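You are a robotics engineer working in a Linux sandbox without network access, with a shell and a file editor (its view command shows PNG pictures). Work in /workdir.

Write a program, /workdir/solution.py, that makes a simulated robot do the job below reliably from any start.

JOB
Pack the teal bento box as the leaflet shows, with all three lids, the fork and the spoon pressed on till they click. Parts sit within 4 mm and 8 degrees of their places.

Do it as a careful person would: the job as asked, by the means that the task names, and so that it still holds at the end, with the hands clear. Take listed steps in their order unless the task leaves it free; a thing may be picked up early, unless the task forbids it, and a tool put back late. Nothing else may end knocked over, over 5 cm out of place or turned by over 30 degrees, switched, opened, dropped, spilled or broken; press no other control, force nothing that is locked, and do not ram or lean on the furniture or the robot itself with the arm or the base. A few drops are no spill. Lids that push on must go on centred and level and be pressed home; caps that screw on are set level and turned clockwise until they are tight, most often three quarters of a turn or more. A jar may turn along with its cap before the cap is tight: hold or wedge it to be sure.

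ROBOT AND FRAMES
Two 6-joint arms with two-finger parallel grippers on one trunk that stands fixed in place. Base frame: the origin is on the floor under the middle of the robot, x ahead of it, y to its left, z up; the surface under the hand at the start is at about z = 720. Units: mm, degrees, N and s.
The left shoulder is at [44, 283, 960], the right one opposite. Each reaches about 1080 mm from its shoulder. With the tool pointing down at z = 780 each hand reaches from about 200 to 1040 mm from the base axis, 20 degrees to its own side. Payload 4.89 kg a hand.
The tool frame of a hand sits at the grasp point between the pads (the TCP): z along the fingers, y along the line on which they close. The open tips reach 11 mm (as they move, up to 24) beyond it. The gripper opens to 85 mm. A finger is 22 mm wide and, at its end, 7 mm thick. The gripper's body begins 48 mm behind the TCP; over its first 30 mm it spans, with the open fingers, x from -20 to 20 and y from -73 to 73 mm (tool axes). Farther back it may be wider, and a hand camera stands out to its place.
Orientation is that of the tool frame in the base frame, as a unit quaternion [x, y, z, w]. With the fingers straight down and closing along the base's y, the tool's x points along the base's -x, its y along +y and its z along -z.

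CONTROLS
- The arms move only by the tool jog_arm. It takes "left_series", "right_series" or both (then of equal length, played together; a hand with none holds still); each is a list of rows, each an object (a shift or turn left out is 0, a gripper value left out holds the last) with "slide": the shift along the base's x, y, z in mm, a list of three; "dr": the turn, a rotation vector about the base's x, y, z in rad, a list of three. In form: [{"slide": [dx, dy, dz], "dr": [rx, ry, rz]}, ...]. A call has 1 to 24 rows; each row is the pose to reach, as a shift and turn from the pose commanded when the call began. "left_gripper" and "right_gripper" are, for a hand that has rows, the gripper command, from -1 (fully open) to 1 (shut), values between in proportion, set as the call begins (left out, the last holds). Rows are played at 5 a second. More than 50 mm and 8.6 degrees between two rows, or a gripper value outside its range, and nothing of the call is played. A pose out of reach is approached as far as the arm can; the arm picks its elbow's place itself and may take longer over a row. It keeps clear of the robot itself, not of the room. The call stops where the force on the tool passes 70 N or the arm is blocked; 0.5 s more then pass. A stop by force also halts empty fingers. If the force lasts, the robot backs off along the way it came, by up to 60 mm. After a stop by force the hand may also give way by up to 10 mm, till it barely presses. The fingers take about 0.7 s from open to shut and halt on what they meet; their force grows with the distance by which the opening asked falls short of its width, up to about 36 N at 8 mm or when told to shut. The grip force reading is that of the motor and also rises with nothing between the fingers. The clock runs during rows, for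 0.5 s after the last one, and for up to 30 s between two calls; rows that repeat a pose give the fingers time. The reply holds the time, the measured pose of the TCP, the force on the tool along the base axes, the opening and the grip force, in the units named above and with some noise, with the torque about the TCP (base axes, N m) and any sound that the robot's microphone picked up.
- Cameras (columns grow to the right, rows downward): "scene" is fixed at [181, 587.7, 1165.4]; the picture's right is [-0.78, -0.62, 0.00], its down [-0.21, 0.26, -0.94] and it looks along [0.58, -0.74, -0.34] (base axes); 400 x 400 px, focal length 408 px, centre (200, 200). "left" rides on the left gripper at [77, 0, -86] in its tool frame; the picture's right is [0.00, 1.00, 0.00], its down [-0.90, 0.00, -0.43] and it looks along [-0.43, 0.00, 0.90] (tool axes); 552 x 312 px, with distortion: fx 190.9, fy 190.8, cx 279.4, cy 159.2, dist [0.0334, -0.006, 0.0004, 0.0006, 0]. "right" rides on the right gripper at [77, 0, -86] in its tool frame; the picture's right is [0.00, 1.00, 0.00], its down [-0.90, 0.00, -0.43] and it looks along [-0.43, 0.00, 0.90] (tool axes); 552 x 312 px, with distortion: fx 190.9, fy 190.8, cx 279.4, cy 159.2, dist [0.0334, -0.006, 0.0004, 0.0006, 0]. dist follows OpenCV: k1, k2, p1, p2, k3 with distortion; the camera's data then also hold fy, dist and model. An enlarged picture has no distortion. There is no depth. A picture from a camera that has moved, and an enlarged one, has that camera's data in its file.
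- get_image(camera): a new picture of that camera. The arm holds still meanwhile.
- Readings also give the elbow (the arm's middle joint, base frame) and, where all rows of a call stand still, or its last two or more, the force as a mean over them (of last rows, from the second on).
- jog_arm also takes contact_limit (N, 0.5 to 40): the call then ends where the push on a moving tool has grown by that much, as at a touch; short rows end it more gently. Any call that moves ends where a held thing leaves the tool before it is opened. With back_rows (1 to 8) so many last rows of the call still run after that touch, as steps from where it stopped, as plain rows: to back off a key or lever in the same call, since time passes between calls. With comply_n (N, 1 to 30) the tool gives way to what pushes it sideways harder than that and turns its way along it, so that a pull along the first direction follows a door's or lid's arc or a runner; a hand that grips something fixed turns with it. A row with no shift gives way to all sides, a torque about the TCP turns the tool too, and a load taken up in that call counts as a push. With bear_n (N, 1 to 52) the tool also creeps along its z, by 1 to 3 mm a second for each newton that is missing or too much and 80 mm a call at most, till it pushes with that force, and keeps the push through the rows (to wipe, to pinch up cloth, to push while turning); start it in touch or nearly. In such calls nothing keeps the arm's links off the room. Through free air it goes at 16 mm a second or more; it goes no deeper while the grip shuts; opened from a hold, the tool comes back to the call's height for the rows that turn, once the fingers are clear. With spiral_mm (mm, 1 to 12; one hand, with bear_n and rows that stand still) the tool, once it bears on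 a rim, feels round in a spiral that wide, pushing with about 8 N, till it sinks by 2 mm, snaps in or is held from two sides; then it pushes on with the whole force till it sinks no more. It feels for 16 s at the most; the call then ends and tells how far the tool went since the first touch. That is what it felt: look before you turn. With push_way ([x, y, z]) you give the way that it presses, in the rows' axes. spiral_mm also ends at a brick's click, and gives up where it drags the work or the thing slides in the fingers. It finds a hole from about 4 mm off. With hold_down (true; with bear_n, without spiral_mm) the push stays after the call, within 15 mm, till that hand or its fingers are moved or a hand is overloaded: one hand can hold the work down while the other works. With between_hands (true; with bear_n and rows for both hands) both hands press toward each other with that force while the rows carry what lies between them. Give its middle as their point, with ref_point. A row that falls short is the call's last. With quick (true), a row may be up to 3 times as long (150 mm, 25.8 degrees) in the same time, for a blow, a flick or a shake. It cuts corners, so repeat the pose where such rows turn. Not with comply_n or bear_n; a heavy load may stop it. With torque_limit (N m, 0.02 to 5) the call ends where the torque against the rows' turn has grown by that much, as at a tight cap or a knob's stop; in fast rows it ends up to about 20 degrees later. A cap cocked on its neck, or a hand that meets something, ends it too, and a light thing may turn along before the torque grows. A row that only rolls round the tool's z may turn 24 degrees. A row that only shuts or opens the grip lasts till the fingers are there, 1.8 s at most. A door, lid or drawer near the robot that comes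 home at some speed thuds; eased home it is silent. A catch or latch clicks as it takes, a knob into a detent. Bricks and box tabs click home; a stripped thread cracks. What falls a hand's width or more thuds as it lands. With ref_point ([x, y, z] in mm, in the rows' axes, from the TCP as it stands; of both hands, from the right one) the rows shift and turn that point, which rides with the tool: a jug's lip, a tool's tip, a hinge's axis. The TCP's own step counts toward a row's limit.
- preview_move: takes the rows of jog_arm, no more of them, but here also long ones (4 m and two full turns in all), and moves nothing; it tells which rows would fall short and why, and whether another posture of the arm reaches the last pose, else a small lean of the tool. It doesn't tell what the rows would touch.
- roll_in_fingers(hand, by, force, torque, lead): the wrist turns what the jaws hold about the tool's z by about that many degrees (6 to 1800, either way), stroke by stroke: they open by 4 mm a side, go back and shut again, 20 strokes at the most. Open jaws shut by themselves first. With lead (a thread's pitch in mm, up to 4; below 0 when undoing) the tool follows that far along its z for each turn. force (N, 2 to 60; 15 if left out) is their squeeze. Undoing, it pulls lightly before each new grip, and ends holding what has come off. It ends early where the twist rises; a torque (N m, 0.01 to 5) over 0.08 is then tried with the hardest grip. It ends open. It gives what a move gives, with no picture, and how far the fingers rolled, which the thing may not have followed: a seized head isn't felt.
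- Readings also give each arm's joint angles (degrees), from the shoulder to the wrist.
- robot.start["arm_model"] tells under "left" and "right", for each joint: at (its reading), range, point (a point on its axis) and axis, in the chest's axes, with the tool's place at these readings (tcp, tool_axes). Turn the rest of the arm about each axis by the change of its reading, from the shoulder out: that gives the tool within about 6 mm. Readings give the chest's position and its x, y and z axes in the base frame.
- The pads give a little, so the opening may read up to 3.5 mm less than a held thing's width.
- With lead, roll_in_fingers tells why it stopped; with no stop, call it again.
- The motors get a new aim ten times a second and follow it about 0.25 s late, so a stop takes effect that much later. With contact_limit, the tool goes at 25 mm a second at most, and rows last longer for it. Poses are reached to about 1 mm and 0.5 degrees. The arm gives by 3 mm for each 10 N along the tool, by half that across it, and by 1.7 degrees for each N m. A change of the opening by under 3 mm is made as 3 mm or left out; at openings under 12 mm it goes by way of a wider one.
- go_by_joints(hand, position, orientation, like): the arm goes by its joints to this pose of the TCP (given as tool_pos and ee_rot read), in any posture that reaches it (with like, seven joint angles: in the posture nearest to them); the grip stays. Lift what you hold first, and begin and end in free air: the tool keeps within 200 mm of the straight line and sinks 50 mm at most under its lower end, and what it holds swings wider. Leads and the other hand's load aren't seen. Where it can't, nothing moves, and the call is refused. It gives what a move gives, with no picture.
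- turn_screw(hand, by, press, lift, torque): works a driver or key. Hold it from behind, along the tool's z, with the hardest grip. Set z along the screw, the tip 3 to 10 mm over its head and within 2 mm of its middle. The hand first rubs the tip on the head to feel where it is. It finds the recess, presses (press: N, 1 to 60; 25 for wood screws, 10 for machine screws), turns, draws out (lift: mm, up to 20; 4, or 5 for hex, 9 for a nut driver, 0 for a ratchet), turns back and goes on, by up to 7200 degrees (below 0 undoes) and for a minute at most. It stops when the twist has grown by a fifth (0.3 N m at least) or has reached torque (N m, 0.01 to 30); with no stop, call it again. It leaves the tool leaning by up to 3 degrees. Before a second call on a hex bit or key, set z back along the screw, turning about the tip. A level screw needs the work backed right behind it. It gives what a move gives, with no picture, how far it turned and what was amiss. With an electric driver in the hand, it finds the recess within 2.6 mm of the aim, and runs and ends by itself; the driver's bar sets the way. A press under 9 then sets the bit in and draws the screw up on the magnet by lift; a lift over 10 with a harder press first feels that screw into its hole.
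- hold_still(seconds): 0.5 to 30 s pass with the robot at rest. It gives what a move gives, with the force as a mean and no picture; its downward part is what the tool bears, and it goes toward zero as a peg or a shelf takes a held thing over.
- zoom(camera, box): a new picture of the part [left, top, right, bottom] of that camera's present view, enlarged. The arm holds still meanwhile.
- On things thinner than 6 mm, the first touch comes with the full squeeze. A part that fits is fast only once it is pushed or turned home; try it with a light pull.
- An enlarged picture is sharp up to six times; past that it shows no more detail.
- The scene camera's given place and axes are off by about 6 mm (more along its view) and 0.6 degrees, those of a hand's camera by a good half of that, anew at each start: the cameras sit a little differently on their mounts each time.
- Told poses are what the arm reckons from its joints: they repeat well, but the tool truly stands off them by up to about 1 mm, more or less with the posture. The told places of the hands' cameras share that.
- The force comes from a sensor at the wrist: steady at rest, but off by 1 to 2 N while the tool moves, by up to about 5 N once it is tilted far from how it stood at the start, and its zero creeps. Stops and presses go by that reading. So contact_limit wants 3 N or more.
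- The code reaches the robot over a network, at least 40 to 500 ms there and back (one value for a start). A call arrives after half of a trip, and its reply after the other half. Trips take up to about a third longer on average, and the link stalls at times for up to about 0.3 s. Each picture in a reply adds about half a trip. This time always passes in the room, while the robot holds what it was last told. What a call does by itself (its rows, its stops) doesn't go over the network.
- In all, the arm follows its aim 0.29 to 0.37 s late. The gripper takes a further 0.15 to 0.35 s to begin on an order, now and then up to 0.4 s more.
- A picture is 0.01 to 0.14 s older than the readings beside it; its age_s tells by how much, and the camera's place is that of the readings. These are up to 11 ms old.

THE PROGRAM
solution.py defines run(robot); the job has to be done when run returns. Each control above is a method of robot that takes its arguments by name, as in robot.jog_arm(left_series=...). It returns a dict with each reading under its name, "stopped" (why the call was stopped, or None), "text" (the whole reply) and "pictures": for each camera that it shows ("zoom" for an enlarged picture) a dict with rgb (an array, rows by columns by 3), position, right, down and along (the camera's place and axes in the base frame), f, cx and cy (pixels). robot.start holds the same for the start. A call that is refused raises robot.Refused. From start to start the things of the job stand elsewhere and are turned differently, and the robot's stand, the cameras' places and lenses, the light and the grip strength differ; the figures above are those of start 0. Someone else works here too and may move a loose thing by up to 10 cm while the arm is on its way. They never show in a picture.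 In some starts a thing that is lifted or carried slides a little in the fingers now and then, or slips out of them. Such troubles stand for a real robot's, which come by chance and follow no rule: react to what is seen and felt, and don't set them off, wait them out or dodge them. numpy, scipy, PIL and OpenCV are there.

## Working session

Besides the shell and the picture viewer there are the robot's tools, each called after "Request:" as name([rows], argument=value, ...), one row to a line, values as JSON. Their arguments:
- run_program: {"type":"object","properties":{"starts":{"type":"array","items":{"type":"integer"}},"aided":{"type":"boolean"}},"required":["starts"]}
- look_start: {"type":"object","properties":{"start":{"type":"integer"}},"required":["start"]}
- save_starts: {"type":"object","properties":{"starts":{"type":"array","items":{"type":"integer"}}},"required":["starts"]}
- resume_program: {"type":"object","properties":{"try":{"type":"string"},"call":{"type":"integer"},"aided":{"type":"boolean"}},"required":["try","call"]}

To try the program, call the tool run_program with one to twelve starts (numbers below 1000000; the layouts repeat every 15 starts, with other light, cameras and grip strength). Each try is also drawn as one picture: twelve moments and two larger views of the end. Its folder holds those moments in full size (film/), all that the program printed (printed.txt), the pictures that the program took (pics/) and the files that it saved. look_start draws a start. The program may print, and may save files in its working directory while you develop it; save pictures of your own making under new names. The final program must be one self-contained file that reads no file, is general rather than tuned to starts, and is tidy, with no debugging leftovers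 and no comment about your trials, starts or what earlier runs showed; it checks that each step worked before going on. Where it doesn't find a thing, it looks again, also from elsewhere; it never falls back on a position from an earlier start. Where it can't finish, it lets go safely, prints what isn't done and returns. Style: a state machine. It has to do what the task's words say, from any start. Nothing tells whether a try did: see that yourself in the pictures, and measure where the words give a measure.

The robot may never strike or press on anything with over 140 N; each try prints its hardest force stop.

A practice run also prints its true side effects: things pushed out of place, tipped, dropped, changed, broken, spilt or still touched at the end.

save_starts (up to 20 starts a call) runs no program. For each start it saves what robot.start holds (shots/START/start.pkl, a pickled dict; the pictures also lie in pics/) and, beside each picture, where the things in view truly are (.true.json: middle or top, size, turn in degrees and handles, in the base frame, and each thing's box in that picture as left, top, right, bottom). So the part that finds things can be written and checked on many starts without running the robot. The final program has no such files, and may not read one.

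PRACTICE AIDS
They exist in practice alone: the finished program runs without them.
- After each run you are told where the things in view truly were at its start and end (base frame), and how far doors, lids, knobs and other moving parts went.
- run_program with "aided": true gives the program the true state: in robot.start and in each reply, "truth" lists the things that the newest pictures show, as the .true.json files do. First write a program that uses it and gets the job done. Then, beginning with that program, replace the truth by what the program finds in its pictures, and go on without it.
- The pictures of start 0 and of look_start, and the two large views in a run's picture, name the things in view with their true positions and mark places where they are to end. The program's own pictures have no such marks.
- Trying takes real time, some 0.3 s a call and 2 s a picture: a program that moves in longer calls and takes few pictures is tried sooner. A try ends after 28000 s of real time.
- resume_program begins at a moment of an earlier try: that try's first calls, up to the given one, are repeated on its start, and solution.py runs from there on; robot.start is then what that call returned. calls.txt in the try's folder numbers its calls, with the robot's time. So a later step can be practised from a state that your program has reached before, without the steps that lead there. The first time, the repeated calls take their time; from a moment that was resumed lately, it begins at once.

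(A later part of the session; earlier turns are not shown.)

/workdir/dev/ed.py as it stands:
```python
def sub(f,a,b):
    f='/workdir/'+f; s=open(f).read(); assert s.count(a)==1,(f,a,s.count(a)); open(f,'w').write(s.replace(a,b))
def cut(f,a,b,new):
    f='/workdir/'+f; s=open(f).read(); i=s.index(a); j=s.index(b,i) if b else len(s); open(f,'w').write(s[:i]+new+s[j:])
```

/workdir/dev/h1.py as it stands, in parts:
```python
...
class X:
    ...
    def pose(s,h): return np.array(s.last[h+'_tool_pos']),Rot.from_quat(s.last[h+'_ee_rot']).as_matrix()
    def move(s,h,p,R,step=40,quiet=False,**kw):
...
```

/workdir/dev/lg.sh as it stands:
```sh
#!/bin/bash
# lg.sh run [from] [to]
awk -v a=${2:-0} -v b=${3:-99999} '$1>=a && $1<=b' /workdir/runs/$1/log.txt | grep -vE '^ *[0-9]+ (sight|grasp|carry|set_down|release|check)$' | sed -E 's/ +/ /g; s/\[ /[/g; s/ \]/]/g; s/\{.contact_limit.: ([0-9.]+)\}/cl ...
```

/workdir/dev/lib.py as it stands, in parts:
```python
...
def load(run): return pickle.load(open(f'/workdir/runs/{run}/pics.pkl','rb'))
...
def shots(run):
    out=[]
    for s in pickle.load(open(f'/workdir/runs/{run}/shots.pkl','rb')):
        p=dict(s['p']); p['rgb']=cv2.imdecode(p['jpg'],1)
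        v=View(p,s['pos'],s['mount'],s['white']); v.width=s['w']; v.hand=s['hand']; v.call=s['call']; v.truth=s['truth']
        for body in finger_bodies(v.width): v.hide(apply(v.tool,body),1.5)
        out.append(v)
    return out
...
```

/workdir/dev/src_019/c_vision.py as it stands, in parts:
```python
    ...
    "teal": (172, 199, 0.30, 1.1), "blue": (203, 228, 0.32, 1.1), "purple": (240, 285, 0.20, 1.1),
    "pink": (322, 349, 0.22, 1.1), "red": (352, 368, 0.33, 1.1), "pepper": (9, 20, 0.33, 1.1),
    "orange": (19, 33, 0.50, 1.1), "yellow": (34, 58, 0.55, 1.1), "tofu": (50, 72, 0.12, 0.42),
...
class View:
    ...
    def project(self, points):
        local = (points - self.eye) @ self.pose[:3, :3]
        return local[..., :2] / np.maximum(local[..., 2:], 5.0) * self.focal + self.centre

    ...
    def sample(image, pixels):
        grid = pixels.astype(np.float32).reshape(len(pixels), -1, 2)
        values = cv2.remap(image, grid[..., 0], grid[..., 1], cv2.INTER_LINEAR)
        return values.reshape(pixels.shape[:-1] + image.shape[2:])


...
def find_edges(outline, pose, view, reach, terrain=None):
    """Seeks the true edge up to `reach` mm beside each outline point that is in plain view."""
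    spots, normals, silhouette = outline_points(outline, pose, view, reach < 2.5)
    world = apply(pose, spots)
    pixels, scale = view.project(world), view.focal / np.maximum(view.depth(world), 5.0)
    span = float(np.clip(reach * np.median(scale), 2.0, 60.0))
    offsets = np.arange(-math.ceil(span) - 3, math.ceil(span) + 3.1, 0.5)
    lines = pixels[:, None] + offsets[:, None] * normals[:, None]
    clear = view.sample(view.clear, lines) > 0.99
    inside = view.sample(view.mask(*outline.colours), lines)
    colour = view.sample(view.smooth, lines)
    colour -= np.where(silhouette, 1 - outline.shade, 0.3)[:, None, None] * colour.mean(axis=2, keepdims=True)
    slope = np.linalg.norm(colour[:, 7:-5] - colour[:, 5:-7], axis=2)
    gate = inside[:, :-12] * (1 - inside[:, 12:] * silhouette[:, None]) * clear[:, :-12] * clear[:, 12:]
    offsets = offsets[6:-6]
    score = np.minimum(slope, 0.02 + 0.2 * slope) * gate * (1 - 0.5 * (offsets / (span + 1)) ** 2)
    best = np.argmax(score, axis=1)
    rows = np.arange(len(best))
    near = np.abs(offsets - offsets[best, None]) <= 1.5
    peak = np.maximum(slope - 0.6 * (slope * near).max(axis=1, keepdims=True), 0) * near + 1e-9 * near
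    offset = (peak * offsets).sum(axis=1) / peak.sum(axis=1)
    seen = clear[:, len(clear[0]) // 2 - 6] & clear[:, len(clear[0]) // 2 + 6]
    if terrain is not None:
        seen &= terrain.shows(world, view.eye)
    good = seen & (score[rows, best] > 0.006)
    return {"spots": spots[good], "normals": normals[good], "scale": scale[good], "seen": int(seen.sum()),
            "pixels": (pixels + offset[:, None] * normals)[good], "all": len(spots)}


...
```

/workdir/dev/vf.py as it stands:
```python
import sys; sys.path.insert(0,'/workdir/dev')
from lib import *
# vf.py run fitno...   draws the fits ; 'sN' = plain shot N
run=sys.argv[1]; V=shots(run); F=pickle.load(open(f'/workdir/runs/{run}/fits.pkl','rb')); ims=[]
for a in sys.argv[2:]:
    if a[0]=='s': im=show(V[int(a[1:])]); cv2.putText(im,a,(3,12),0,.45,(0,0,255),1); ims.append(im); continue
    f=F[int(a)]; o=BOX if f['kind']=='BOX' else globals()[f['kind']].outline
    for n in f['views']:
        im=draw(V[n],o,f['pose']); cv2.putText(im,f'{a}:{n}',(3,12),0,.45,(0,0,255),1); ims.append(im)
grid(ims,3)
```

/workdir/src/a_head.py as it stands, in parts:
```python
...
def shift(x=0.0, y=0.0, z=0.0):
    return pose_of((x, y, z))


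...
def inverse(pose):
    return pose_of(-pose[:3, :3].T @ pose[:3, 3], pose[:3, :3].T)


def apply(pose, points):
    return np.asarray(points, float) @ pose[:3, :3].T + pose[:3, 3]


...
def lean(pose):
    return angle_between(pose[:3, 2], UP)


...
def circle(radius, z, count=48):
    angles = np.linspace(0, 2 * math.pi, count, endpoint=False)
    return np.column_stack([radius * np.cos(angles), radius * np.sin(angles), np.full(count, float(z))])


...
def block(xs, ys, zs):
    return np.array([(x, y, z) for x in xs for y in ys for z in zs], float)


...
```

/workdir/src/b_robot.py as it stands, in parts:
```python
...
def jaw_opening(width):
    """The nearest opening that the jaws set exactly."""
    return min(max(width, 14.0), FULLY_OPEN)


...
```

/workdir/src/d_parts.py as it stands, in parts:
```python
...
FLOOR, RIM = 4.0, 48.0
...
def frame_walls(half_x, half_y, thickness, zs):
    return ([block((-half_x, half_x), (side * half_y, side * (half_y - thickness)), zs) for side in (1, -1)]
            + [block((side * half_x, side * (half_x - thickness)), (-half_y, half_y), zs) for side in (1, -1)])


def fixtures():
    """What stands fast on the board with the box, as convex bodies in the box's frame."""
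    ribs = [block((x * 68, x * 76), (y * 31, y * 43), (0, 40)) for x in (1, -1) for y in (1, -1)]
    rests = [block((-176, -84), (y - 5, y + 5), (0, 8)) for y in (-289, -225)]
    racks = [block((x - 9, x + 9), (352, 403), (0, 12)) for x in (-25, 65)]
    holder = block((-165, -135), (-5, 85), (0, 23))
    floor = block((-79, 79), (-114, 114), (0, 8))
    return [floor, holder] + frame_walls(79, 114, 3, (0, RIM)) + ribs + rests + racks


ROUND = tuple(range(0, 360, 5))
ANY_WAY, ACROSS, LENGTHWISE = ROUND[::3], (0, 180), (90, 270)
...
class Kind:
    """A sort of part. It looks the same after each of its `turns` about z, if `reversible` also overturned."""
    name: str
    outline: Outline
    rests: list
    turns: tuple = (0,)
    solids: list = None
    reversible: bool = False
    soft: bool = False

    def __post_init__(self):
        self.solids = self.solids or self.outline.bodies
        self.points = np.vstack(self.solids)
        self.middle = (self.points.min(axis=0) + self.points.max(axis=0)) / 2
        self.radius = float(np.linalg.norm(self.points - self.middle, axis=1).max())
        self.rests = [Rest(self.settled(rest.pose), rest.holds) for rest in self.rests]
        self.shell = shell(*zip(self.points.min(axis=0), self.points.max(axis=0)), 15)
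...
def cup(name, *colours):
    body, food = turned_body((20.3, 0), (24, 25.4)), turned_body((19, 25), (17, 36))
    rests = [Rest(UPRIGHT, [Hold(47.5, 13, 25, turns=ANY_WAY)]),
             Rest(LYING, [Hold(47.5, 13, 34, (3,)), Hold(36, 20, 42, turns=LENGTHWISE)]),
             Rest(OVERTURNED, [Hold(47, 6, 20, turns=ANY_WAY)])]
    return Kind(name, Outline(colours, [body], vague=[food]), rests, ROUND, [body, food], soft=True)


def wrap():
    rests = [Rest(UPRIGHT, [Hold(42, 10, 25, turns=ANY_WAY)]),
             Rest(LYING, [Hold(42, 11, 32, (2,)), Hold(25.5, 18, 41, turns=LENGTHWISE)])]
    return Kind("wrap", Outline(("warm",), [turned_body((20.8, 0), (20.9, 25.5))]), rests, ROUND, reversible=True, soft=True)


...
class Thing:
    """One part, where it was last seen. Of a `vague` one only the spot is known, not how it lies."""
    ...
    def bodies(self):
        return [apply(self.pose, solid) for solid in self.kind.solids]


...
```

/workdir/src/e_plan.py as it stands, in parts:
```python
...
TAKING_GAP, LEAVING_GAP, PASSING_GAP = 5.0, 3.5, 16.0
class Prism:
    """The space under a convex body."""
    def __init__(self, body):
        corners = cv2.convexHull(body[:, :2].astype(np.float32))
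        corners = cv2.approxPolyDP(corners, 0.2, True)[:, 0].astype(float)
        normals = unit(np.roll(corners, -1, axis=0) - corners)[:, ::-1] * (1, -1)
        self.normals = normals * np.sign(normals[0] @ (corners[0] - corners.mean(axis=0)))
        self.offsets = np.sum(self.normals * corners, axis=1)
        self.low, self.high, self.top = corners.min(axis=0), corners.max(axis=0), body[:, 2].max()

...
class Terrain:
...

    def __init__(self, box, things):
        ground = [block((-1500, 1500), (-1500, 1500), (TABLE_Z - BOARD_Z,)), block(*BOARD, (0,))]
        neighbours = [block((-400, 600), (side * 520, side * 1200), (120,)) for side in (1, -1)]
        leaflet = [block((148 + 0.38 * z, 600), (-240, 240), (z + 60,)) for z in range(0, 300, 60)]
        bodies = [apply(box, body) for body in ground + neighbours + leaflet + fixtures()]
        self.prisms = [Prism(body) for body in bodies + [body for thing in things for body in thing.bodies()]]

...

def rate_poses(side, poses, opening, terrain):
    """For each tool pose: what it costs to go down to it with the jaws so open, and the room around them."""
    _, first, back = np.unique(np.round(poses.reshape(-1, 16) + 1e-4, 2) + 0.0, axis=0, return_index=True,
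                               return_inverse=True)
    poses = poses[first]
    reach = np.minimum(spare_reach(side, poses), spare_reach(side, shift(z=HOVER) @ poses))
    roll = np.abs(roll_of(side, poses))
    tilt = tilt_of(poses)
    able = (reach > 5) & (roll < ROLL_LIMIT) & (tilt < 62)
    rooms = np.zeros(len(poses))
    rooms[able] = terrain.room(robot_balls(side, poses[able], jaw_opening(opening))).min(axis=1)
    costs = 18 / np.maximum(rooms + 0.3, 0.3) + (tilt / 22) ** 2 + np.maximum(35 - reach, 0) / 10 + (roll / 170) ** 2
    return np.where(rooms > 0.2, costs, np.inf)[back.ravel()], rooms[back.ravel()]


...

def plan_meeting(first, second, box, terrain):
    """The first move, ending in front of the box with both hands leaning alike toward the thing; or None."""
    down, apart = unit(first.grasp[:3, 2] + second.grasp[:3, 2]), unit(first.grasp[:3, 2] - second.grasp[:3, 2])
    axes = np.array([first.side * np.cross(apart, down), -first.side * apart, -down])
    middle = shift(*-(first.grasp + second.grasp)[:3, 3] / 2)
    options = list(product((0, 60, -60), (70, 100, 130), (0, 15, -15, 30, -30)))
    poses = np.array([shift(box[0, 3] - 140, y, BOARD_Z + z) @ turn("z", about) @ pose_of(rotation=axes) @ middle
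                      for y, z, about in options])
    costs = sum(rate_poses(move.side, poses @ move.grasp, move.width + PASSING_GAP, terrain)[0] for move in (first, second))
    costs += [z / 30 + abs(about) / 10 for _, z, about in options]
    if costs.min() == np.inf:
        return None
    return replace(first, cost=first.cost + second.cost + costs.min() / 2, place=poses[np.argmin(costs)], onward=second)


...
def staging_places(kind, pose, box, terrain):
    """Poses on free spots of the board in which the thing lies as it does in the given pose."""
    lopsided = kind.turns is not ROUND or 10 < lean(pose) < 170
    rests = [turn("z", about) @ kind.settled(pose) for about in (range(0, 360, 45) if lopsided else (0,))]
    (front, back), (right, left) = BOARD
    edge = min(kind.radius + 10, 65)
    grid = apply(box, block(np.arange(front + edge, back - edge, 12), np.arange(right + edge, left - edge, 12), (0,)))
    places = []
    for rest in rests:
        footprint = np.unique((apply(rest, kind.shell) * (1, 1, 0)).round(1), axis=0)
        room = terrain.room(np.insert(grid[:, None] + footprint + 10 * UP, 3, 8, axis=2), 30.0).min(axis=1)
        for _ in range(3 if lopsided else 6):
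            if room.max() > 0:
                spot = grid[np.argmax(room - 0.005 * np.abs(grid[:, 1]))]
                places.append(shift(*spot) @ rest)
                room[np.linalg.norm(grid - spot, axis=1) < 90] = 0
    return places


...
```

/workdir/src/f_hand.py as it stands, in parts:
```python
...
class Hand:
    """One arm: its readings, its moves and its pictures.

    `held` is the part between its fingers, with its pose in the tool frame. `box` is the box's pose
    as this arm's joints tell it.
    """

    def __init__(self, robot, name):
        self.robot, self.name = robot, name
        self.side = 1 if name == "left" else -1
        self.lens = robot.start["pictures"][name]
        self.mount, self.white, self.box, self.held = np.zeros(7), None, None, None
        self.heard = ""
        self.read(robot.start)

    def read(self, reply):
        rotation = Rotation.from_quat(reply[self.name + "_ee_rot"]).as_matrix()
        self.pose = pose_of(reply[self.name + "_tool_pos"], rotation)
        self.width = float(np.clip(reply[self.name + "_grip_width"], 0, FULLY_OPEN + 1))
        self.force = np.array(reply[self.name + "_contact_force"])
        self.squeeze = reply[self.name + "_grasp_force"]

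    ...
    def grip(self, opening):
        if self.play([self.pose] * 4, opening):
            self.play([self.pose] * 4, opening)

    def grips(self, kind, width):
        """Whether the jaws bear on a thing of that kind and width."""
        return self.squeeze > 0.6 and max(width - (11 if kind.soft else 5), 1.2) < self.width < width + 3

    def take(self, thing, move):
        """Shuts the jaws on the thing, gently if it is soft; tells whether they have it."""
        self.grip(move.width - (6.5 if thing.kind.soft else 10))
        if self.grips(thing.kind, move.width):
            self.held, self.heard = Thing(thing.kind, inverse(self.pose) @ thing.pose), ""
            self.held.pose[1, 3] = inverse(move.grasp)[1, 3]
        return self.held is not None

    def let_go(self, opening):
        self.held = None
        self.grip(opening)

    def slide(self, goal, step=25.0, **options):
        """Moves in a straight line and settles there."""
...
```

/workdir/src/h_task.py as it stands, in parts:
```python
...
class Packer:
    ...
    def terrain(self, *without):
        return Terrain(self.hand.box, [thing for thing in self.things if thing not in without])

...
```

```bash
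cd /workdir
W=200 dev/lg.sh 020_start18 268 366 | grep -v 'left at' | awk '$1<288 || $1>305' | cut -c1-165 | grep -vE '^ ?(349|365) fit'
```

```text
 268 fit#194 measure [74, 75] m 85 85 86 85 86 *93 sh 0.66 [758.9 -5.4 733.3] lean 0.0 d [-0.3 -0.8 -0.1] rot [-0.3 -0. -1.]
 268 judged wrap [1. 0. 0.] True -> choose
 268 cpu 5s
 268 ===== back wrap's pick try 1 R cost 12.2 w 12.7 room 14.0 tilt 55 34 [817.5 120.9 734.8]
 272 fit#200 measure [76, 77] m 100 100 100 100 100 *100 sh 0.59 [831.4 112.4 735.6] lean 90.0 d [-0.2 1.8 1.1] rot [-0.6 -0.8 -0.6]
 274 r cl6 [799.8 136.2 753.] F [-2.6 -2.3 1.2] w 32.1 0.0 
 275 r [799.7 136.3 752.8] F [-2.4 -2.5 1.4] w 12.5 25.7 
 278 fit#201 measure_held [78] m *84 84 84 87 84 sh 0.58 [832. -5.2 776.8] lean 0.5 d [-0.1 0. -0.1] rot [-0. -0. 0.]
 278 fit#206 WRAP [78] m 1.00 sh 0.60 [830.8 -4.7 734.9] lean 0.0 d [-1.5 0.5 -0.] rot [-0. -0. 0.]
 280 r cl6 [813.6 -4.3 802.5] F [-1.7 -0.2 1.3] w 12.5 26.1 
 281 r cl5 [813.8 -4. 787.1] F [-1.5 -0.1 1.5] w 12.5 26.0 
 282 r [813.8 -4. 787.1] F [-1.4 0.1 1.7] w 30.4 0.0 
 283 r [813.5 -3.5 832.3] F [-1.5 -0.6 0.4] w 30.4 0.0 
 287 fit#212 measure [79, 80] m 58 58 19 28 58 *58 sh 0.65 [830.2 -4.9 739.1] lean 0.0 d [-0.7 -0.1 -8.3] rot [0.1 0.1 -0.]
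 287 judged pick [0.6 -0. 0.] True -> choose
 287 cpu 5s
 287 ===== front wrap's pick try 1 R cost 16.0 staged w 12.7 room 13.5 tilt 1 0 [789.9 61. 735.8]
 306 ===== front wrap's pick try 3 L cost 11.4 w 12.7 room 14.0 tilt 56 34 [715.8 91.6 735.6]
 308 l [732.5 108.3 798.7] F [0.9 1.4 0.3] w 31.6 0.1 
 309 l cl6 [732.7 107. 753.2] F [1.1 1.2 -0.2] w 31.6 0.0 
 310 l [732.7 107.1 753.3] F [1.2 1.3 -0.2] w 12.5 22.6 
 313 fit#234 measure_held [86] m 46 43 44 48 *59 sh 0.45 [747. -6.1 782.5] lean 18.7 d [-12.9 0.3 6.] rot [-0.4 -18.8 0.]
 313 fit#235 WRAP [86] m 0.58 sh 0.44 [759.5 -5.9 733.3] lean 0.0 d [-0.7 -0. -0.] rot [-0. -0. 0.]
 315 l cl6 [767.4 -6. 803.2] F [0.3 -0.5 0.7] w 12.5 23.0 row 5 : 
 315 !! Blocked('the pick met something on its way down')
 315 recover
 317 -> carry pick
 319 fit#238 measure_held [87] m 35 48 *64 64 70 sh 0.51 [761.2 -5.6 777.7] lean 7.3 d [0.4 0.2 0.9] rot [0.1 7.2 0.]
 319 fit#241 WRAP [87] m 0.91 sh 0.58 [759.5 -5.7 733.3] lean 0.0 d [-0.6 0.1 0.] rot [-0. -0. -0.]
 321 l cl6 [761.6 -6.1 801.9] F [0.5 -0.5 0.6] w 12.5 22.9 row 5 : 
 321 !! Blocked('the pick met something on its way down')
 321 recover
 323 -> carry pick
 325 fit#246 measure_held [88] m 49 50 54 62 *76 sh 0.57 [766.9 -5.9 769.2] lean 11.1 d [7.3 -0. -8.2] rot [0.3 11.1 -0.]
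 325 fit#247 WRAP [88] m 0.90 sh 0.59 [759.5 -5.8 733.3] lean 0.0 d [0. -0. 0.] rot [-0. -0. 0.]
 327 l cl6 [747.6 -6. 801.6] F [1. -0.5 0.6] w 12.5 23.0 
 328 l cl5 [747.5 -6.2 797.6] F [1.1 -0.2 2.9] w 12.5 23.1 row 11 : 
 328 !! Blocked('the pick did not enter its seat')
 328 recover
 330 -> carry pick
 332 fit#248 measure_held [89] m *50 53 52 53 55 sh 0.58 [759.2 -5.2 776.5] lean 0.4 d [-0. -0. -0.] rot [0. -0. -0.]
 332 fit#253 WRAP [89] m 0.61 sh 0.51 [759.3 -5.9 733.3] lean 0.0 d [-0.2 -0.1 0.] rot [-0. -0. 0.]
 334 l cl6 [745.1 -6.1 801.2] F [0.7 -0.6 0.4] w 12.5 22.8 
 335 l cl5 [744.8 -6.3 785.7] F [0.2 -0.6 0.5] w 12.5 22.3 
 336 l [744.8 -6.3 785.8] F [0.8 -0.6 0.2] w 29.5 0.1 
 337 l [744.8 -6.3 830.8] F [0.8 -0.8 0.3] w 29.5 0.0 
 341 fit#259 measure [90, 91] m 50 50 48 24 49 *49 sh 0.66 [763. -6.5 737.5] lean 0.0 d [5. -0.3 -8.] rot [0.2 -0.1 0.3]
 341 examine
 349 cpu 4s
 349 examined pick judge [762.1 -5.9 756.7] lean 0 TRUE red food pick [762.0, -6.0, 755.0] 0 74.0
 349 judged pick [2.8 1.7 0.] False -> press
 349 press
 351 l cl6 [762.2 -5.1 801.4] F [0.3 0.2 0.2] w 0.0 22.3 
 352 l cl5 [762.5 -5.6 796.7] F [0.5 0.4 1.6] w 0.0 17.3 row 11 : 
 357 fit#289 measure [96, 97] m 52 53 55 24 53 *49 sh 0.87 [762. -5.9 737.5] lean 0.0 d [-0.1 0.1 -0.6] rot [0. 0. 7.2]
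 357 examine
 365 cpu 5s
 365 examined pick judge [762.1 -6.1 756.5] lean 0 TRUE red food pick [762.0, -6.0, 755.0] 0 75.0
 365 judged pick [2.8 1.5 0.] True -> choose
 365 inspect
```

```bash
cd /workdir; python dev/vf.py 020_start18 201 234 248 212 259 289
```

```text
(no output)
```

View /tmp/m.png

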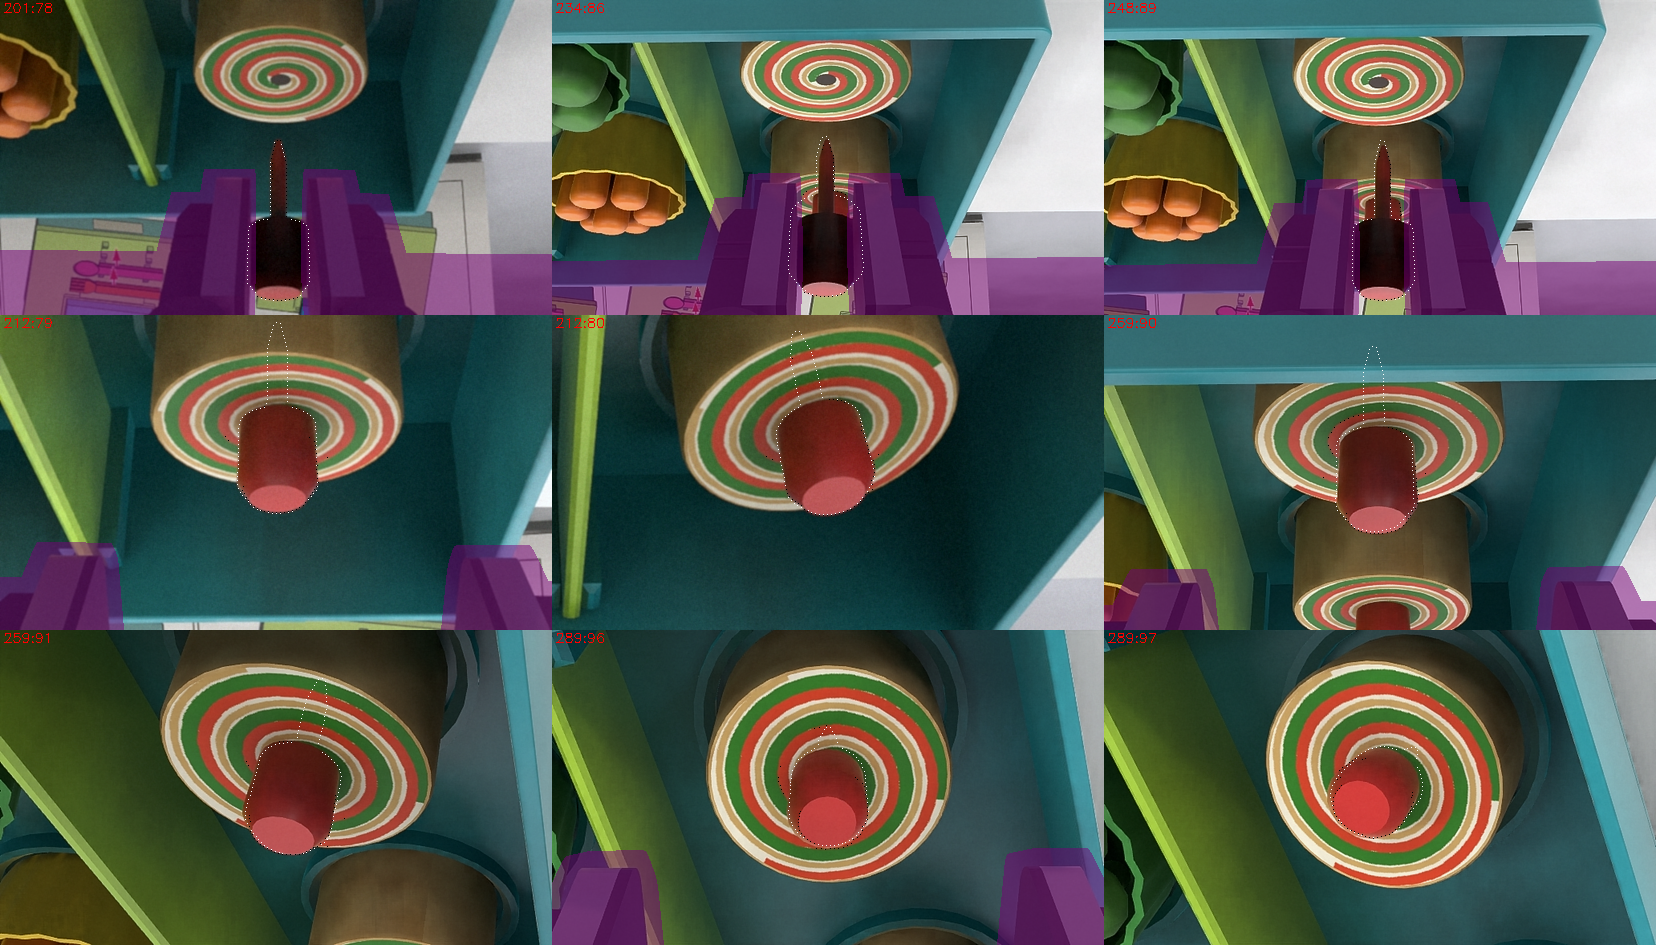

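```bash
cd /workdir; cat > dev/t8.py <<'E'
import sys; sys.path.insert(0,'/workdir/dev')
from lib import *
for s in (16,17,18,19,20,21,24):
    run=f'020_start{s}'; V=shots(run); F=pickle.load(open(f'runs/{run}/fits.pkl','rb'))
    def st(v,P):
        h=v.sample(v.hsv,np.round(v.project(P))); hu=(h[:,0]+180)%360-180
        return 'h%.0f..%.0f s%.2f v%.2f'%(*np.percentile(hu,[10,90]),np.median(h[:,1]),np.median(h[:,2]))
    done=set()
    for f in F:
        if f['kind']=='PICK' and f['state'] in('carry','check') and f['views'][0] not in done and 'pick' in f['step'] and lean(f['start'])<5:
            done.add(f['views'][0]); v=V[f['views'][0]]; p=f['start']
            if f['state']=='carry': print(s,'held',v.call,'stem',st(v,apply(p,block((0,),(0,),np.arange(3,18)))),'head',st(v,apply(p,block((0,),(0,),np.arange(24,31)))))
            else:
                t=min((t for t in v.truth if 'pick' in t['name']),key=lambda t:np.linalg.norm(t['centre']-p[:3,3])); c=np.array(t['centre'])
                R=np.vstack([circle(r,3.7) for r in np.arange(12,19,.5)])+c; h=v.sample(v.hsv,np.round(v.project(R))); hu=(h[:,0]+180)%360-180; m=(abs(hu)<18)&(h[:,1]>.5)
                print(s,'seat',v.call,'head',st(v,c+np.vstack([circle(3,z,8) for z in (9,11,13)])),'top',st(v,c+circle(2,17.5,8)),'stripe h%.0f..%.0f s%.2f v%.2f'%(*np.percentile(hu[m],[10,90]),np.median(h[m,1]),np.median(h[m,2])))
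E
python dev/t8.py
```

```text
16 held 299 stem h4..6 s0.66 v0.25 head h-5..2 s0.61 v0.09
16 seat 306 head h1..5 s0.70 v0.43 top h0..1 s0.62 v0.69 stripe h1..11 s0.71 v0.63
16 held 333 stem h5..7 s0.71 v0.24 head h1..3 s0.57 v0.08
16 seat 340 head h0..5 s0.72 v0.27 top h-1..-0 s0.60 v0.54 stripe h0..11 s0.72 v0.47
17 held 310 stem h3..5 s0.63 v0.19 head h-13..2 s0.46 v0.04
17 seat 317 head h1..5 s0.68 v0.53 top h-2..-1 s0.52 v0.87 stripe h1..10 s0.67 v0.73
17 held 347 stem h3..6 s0.69 v0.21 head h-0..4 s0.69 v0.09
17 seat 354 head h-0..4 s0.69 v0.29 top h-3..-3 s0.52 v0.57 stripe h0..11 s0.69 v0.49
18 held 278 stem h4..8 s0.64 v0.23 head h-7..9 s0.60 v0.07
18 seat 285 head h1..6 s0.71 v0.44 top h-0..1 s0.54 v0.78 stripe h1..11 s0.63 v0.68
18 held 313 stem h9..11 s0.72 v0.25 head h3..5 s0.58 v0.10
18 held 319 stem h5..8 s0.77 v0.42 head h1..3 s0.64 v0.23
18 held 325 stem h6..8 s0.77 v0.32 head h1..3 s0.65 v0.19
18 held 332 stem h8..9 s0.74 v0.28 head h1..6 s0.61 v0.11
18 seat 339 head h0..5 s0.67 v0.33 top h-2..-1 s0.50 v0.76 stripe h1..12 s0.63 v0.63
18 seat 355 head h0..3 s0.74 v0.58 top h0..1 s0.67 v0.77 stripe h8..12 s0.76 v0.73
19 held 277 stem h3..5 s0.68 v0.27 head h-4..2 s0.60 v0.08
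19 seat 284 head h0..3 s0.68 v0.51 top h-0..0 s0.46 v0.79 stripe h1..9 s0.64 v0.66
19 held 310 stem h3..6 s0.68 v0.23 head h-2..2 s0.52 v0.11
19 seat 317 head h-1..3 s0.62 v0.33 top h-1..-1 s0.37 v0.80 stripe h-1..10 s0.61 v0.60
20 held 286 stem h3..6 s0.69 v0.25 head h-6..2 s0.61 v0.09
20 seat 293 head h1..6 s0.71 v0.34 top h-8..-6 s0.40 v0.74 stripe h2..11 s0.61 v0.51
20 held 321 stem h5..10 s0.66 v0.19 head h-12..2 s0.55 v0.09
20 seat 328 head h-3..2 s0.59 v0.26 top h-14..-12 s0.34 v0.73 stripe h-2..9 s0.57 v0.33
21 held 347 stem h3..5 s0.71 v0.28 head h-2..4 s0.56 v0.10
21 seat 354 head h1..5 s0.71 v0.55 top h-1..0 s0.55 v0.82 stripe h1..11 s0.70 v0.60
21 seat 362 head h0..5 s0.76 v0.69 top h-1..-0 s0.62 v0.85 stripe h-1..11 s0.72 v0.79
21 seat 370 head h-0..4 s0.76 v0.69 top h-1..-0 s0.62 v0.84 stripe h-0..11 s0.72 v0.79
21 held 397 stem h5..7 s0.76 v0.24 head h-0..4 s0.66 v0.11
21 seat 404 head h1..4 s0.69 v0.36 top h-2..-1 s0.53 v0.73 stripe h1..11 s0.68 v0.56
24 held 295 stem h3..5 s0.68 v0.21 head h1..5 s0.66 v0.08
24 seat 302 head h1..6 s0.68 v0.36 top h1..2 s0.55 v0.63 stripe h2..11 s0.67 v0.54
24 held 329 stem h4..7 s0.66 v0.18 head h1..7 s0.66 v0.09
24 seat 336 head h1..7 s0.63 v0.27 top h2..3 s0.48 v0.66 stripe h1..11 s0.65 v0.48
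```

```bash
cd /workdir; cp -r src dev/src_020; python - <<'E'
import sys,re; sys.path.insert(0,'dev')
from ed import *
# --- parts
cut('src/d_parts.py','def fixtures():','ROUND = tuple','''def box_solids():
    ribs = [block((x * 68, x * 76), (y * 31, y * 43), (0, 40)) for x in (1, -1) for y in (1, -1)]
    return [block((-79, 79), (-114, 114), (0, 8))] + frame_walls(79, 114, 3, (0, RIM)) + ribs


def fixtures():
    """What stands fast on the board. The board's frame is that of the box as it is laid out."""
    rests = [block((-176, -84), (y - 5, y + 5), (0, 8)) for y in (-289, -225)]
    racks = [block((x - 9, x + 9), (352, 403), (0, 12)) for x in (-25, 65)]
    return [block((-165, -135), (-5, 85), (0, 23))] + rests + racks


''')
sub('src/d_parts.py','''    """A sort of part. It looks the same after each of its `turns` about z, if `reversible` also overturned."""''','''    """A sort of part. It looks the same after each of its `turns` about z, if `reversible` also overturned.

    A soft one is squeezed by `give` mm only.
    """''')
sub('src/d_parts.py','    soft: bool = False','    give: float = 0.0')
sub('src/d_parts.py','[body, food], soft=True)','[body, food], give=5)')
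sub('src/d_parts.py','reversible=True, soft=True)','reversible=True, give=3)')
# --- planning
sub('src/e_plan.py','''    def __init__(self, box, things):
''','''    def __init__(self, board, box, things):
        self.board = board
''')
sub('src/e_plan.py','''        bodies = [apply(box, body) for body in ground + neighbours + leaflet + fixtures()]
        self.prisms = [Prism(body) for body in bodies + [body for thing in things for body in thing.bodies()]]''','''        bodies = [apply(board, body) for body in ground + neighbours + leaflet + fixtures()]
        bodies += [apply(box, body) for body in box_solids()] + [body for thing in things for body in thing.bodies()]
        self.prisms = [Prism(body) for body in bodies]''')
s=open('src/e_plan.py').read()
s=s.replace(', box, terrain)',', terrain)').replace('shift(box[0, 3] - 140','shift(terrain.board[0, 3] - 140').replace('grid = apply(box, block(','grid = apply(terrain.board, block(')
open('src/e_plan.py','w').write(s)
# --- hand
sub('src/f_hand.py',"`box` is the box's pose\n    as this arm's joints tell it.","`board` is the board's\n    frame as this arm's joints tell it.")
sub('src/f_hand.py','self.white, self.box, self.held','self.white, self.board, self.held')
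cut('src/f_hand.py','    def grips(self, kind, width):','    def let_go','''    def grips(self, kind, width):
        """Whether the jaws bear on a thing of that kind and width."""
        return self.squeeze > 0.5 and max(width - kind.give - 5, 1.2) < self.width < width + 3

    def take(self, thing, move):
        """Shuts the jaws on the thing, and tells whether they have it. A soft one is pinched as lightly as will do."""
        kind = thing.kind
        for tighter in (0, 1.2, 2.4) if kind.give else (10,):
            self.grip(move.width - kind.give - tighter)
            if self.grips(kind, move.width):
                self.held, self.heard = Thing(kind, inverse(self.pose) @ thing.pose), ""
                self.held.pose[1, 3] = inverse(move.grasp)[1, 3]
                return True
            self.grip(jaw_opening(move.width + TAKING_GAP))
        return False

''')
# --- vision
sub('src/c_vision.py','"red": (352, 368, 0.33, 1.1)','"red": (348, 371, 0.30, 1.1)')
sub('src/c_vision.py','''    if terrain is not None:
        seen &=''','''    seen &= view.sample(view.hsv, pixels - 3 * normals)[:, 2] > 0.11
    if terrain is not None:
        seen &=''')
E
grep -n "dark" src/*.py; grep -n "soft" src/*.py; grep -n "\.box\b\|box" src/g_find.py
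```

```text
src/c_vision.py:68:        if colours == ("dark",):
src/g_find.py:42:            on_pads.append(find_edges(Outline(("dark",), bodies[:2], shade=1), view.tool, pad_view, reach * 0.7))
src/d_parts.py:62:    A soft one is squeezed by `give` mm only.
src/f_hand.py:63:        """Shuts the jaws on the thing, and tells whether they have it. A soft one is pinched as lightly as will do."""
src/g_find.py:76:    squash = min((view.width + 1.2) / width, 1) if kind.soft else 1
src/h_task.py:320:        gently = staged or kind.soft or kind is PICK
4:# Finding the box and the parts
7:def find_box(view):
8:    """The box's pose from one picture, or None."""
21:def calibrate(views, box):
22:    """Fits the camera's mount and the box's pose to pictures of the box and the hand's own pads."""
26:        pose = nudged(box, values[7:])
27:        return np.concatenate([edge_errors(edges, pose, view) for edges, view in zip(on_box, views)]
33:        on_box, on_pads = [], []
41:            on_box.append(find_edges(BOX, nudged(box, values[7:]), view, reach))
44:    seen = sum(edges["seen"] for edges in on_box + on_pads)
45:    return values[:7], Fit(nudged(box, values[7:]), np.sum(np.abs(errors(values)) < 0.8) / max(seen, 1), 1.0)
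241:    def __init__(self, views, box, things):
242:        self.views, self.box, self.things = views, box, list(things)
247:        self.ground = apply(box, cells)
248:        heights = Terrain(box, things).height(self.ground).astype(np.float32)
255:        return footprint([apply(inverse(self.box), body) for body in bodies], self.leaflet.shape, self.origin)
279:            found.append(pose_of(self.ground[cell], self.box[:3, :3]) @ rest)
298:        terrain = Terrain(self.box, [thing for thing in self.things if thing.packed])
```

```bash
cd /workdir; ls -la src dev; wc -l src/*.py
```

```text
dev:
total 176
drwxr-xr-x 4 agent agent 4096 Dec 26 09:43 .
drwxr-xr-x 8 agent agent 4096 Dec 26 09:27 ..
-rwxr-xr-x 1 agent agent  185 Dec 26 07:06 build.sh
-rw-r--r-- 1 agent agent 1822 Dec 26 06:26 colors.py
-rw-r--r-- 1 agent agent 6396 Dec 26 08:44 dbg.py
-rw-r--r-- 1 agent agent  269 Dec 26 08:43 ed.py
-rw-r--r-- 1 agent agent 1102 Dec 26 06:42 g1.py
-rw-r--r-- 1 agent agent  754 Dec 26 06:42 g2.py
-rw-r--r-- 1 agent agent  937 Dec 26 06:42 g3.py
-rw-r--r-- 1 agent agent  555 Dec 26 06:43 g4.py
-rw-r--r-- 1 agent agent 1879 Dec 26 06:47 g5.py
-rw-r--r-- 1 agent agent 1254 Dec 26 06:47 g6.py
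-rw-r--r-- 1 agent agent  895 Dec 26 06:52 g7.py
-rw-r--r-- 1 agent agent 1395 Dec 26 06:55 g8.py
-rw-r--r-- 1 agent agent 1610 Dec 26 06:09 h0.py
-rw-r--r-- 1 agent agent 2792 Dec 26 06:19 h1.py
-rw-r--r-- 1 agent agent  483 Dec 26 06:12 leaf.py
-rwxr-xr-x 1 agent agent  309 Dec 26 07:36 lg.sh
-rw-r--r-- 1 agent agent 4455 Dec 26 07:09 lib.py
-rw-r--r-- 1 agent agent 1019 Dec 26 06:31 m1.py
-rw-r--r-- 1 agent agent 4960 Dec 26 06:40 m2.py
-rw-r--r-- 1 agent agent  692 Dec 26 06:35 m3.py
-rw-r--r-- 1 agent agent 1820 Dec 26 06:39 m4.py
-rw-r--r-- 1 agent agent 5301 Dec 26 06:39 m5.py
-rw-r--r-- 1 agent agent 3085 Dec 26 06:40 m6.py
-rw-r--r-- 1 agent agent  521 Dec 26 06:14 mont.py
-rw-r--r-- 1 agent agent 1068 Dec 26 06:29 ortho.py
drwxr-xr-x 2 agent agent 4096 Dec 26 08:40 src_019
drwxr-xr-x 2 agent agent 4096 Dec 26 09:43 src_020
-rw-r--r-- 1 agent agent 2758 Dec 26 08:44 t1.py
-rw-r--r-- 1 agent agent 1018 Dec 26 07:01 t2.py
-rw-r--r-- 1 agent agent  155 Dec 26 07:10 t3.py
-rw-r--r-- 1 agent agent  768 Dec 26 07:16 t4.py
-rw-r--r-- 1 agent agent  685 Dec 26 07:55 t5.py
-rw-r--r-- 1 agent agent 1248 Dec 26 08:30 t6.py
-rw-r--r-- 1 agent agent 1517 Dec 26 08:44 t7.py
-rw-r--r-- 1 agent agent 1357 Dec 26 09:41 t8.py
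-rw-r--r-- 1 agent agent  572 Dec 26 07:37 vf.py
-rw-r--r-- 1 agent agent 1300 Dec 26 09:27 x_grip.py
-rw-r--r-- 1 agent agent  138 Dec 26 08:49 x_stop.py

src:
total 120
drwxr-xr-x 2 agent agent  4096 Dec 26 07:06 .
drwxr-xr-x 8 agent agent  4096 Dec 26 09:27 ..
-rw-r--r-- 1 agent agent  4345 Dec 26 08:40 a_head.py
-rw-r--r-- 1 agent agent  5143 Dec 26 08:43 b_robot.py
-rw-r--r-- 1 agent agent 11017 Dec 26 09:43 c_vision.py
-rw-r--r-- 1 agent agent  8800 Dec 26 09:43 d_parts.py
-rw-r--r-- 1 agent agent 13439 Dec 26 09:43 e_plan.py
-rw-r--r-- 1 agent agent  9419 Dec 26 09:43 f_hand.py
-rw-r--r-- 1 agent agent 17390 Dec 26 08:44 g_find.py
-rw-r--r-- 1 agent agent 24324 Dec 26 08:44 h_task.py
  133 src/a_head.py
  106 src/b_robot.py
  223 src/c_vision.py
  196 src/d_parts.py
  260 src/e_plan.py
  181 src/f_hand.py
  321 src/g_find.py
  473 src/h_task.py
 1893 total
```

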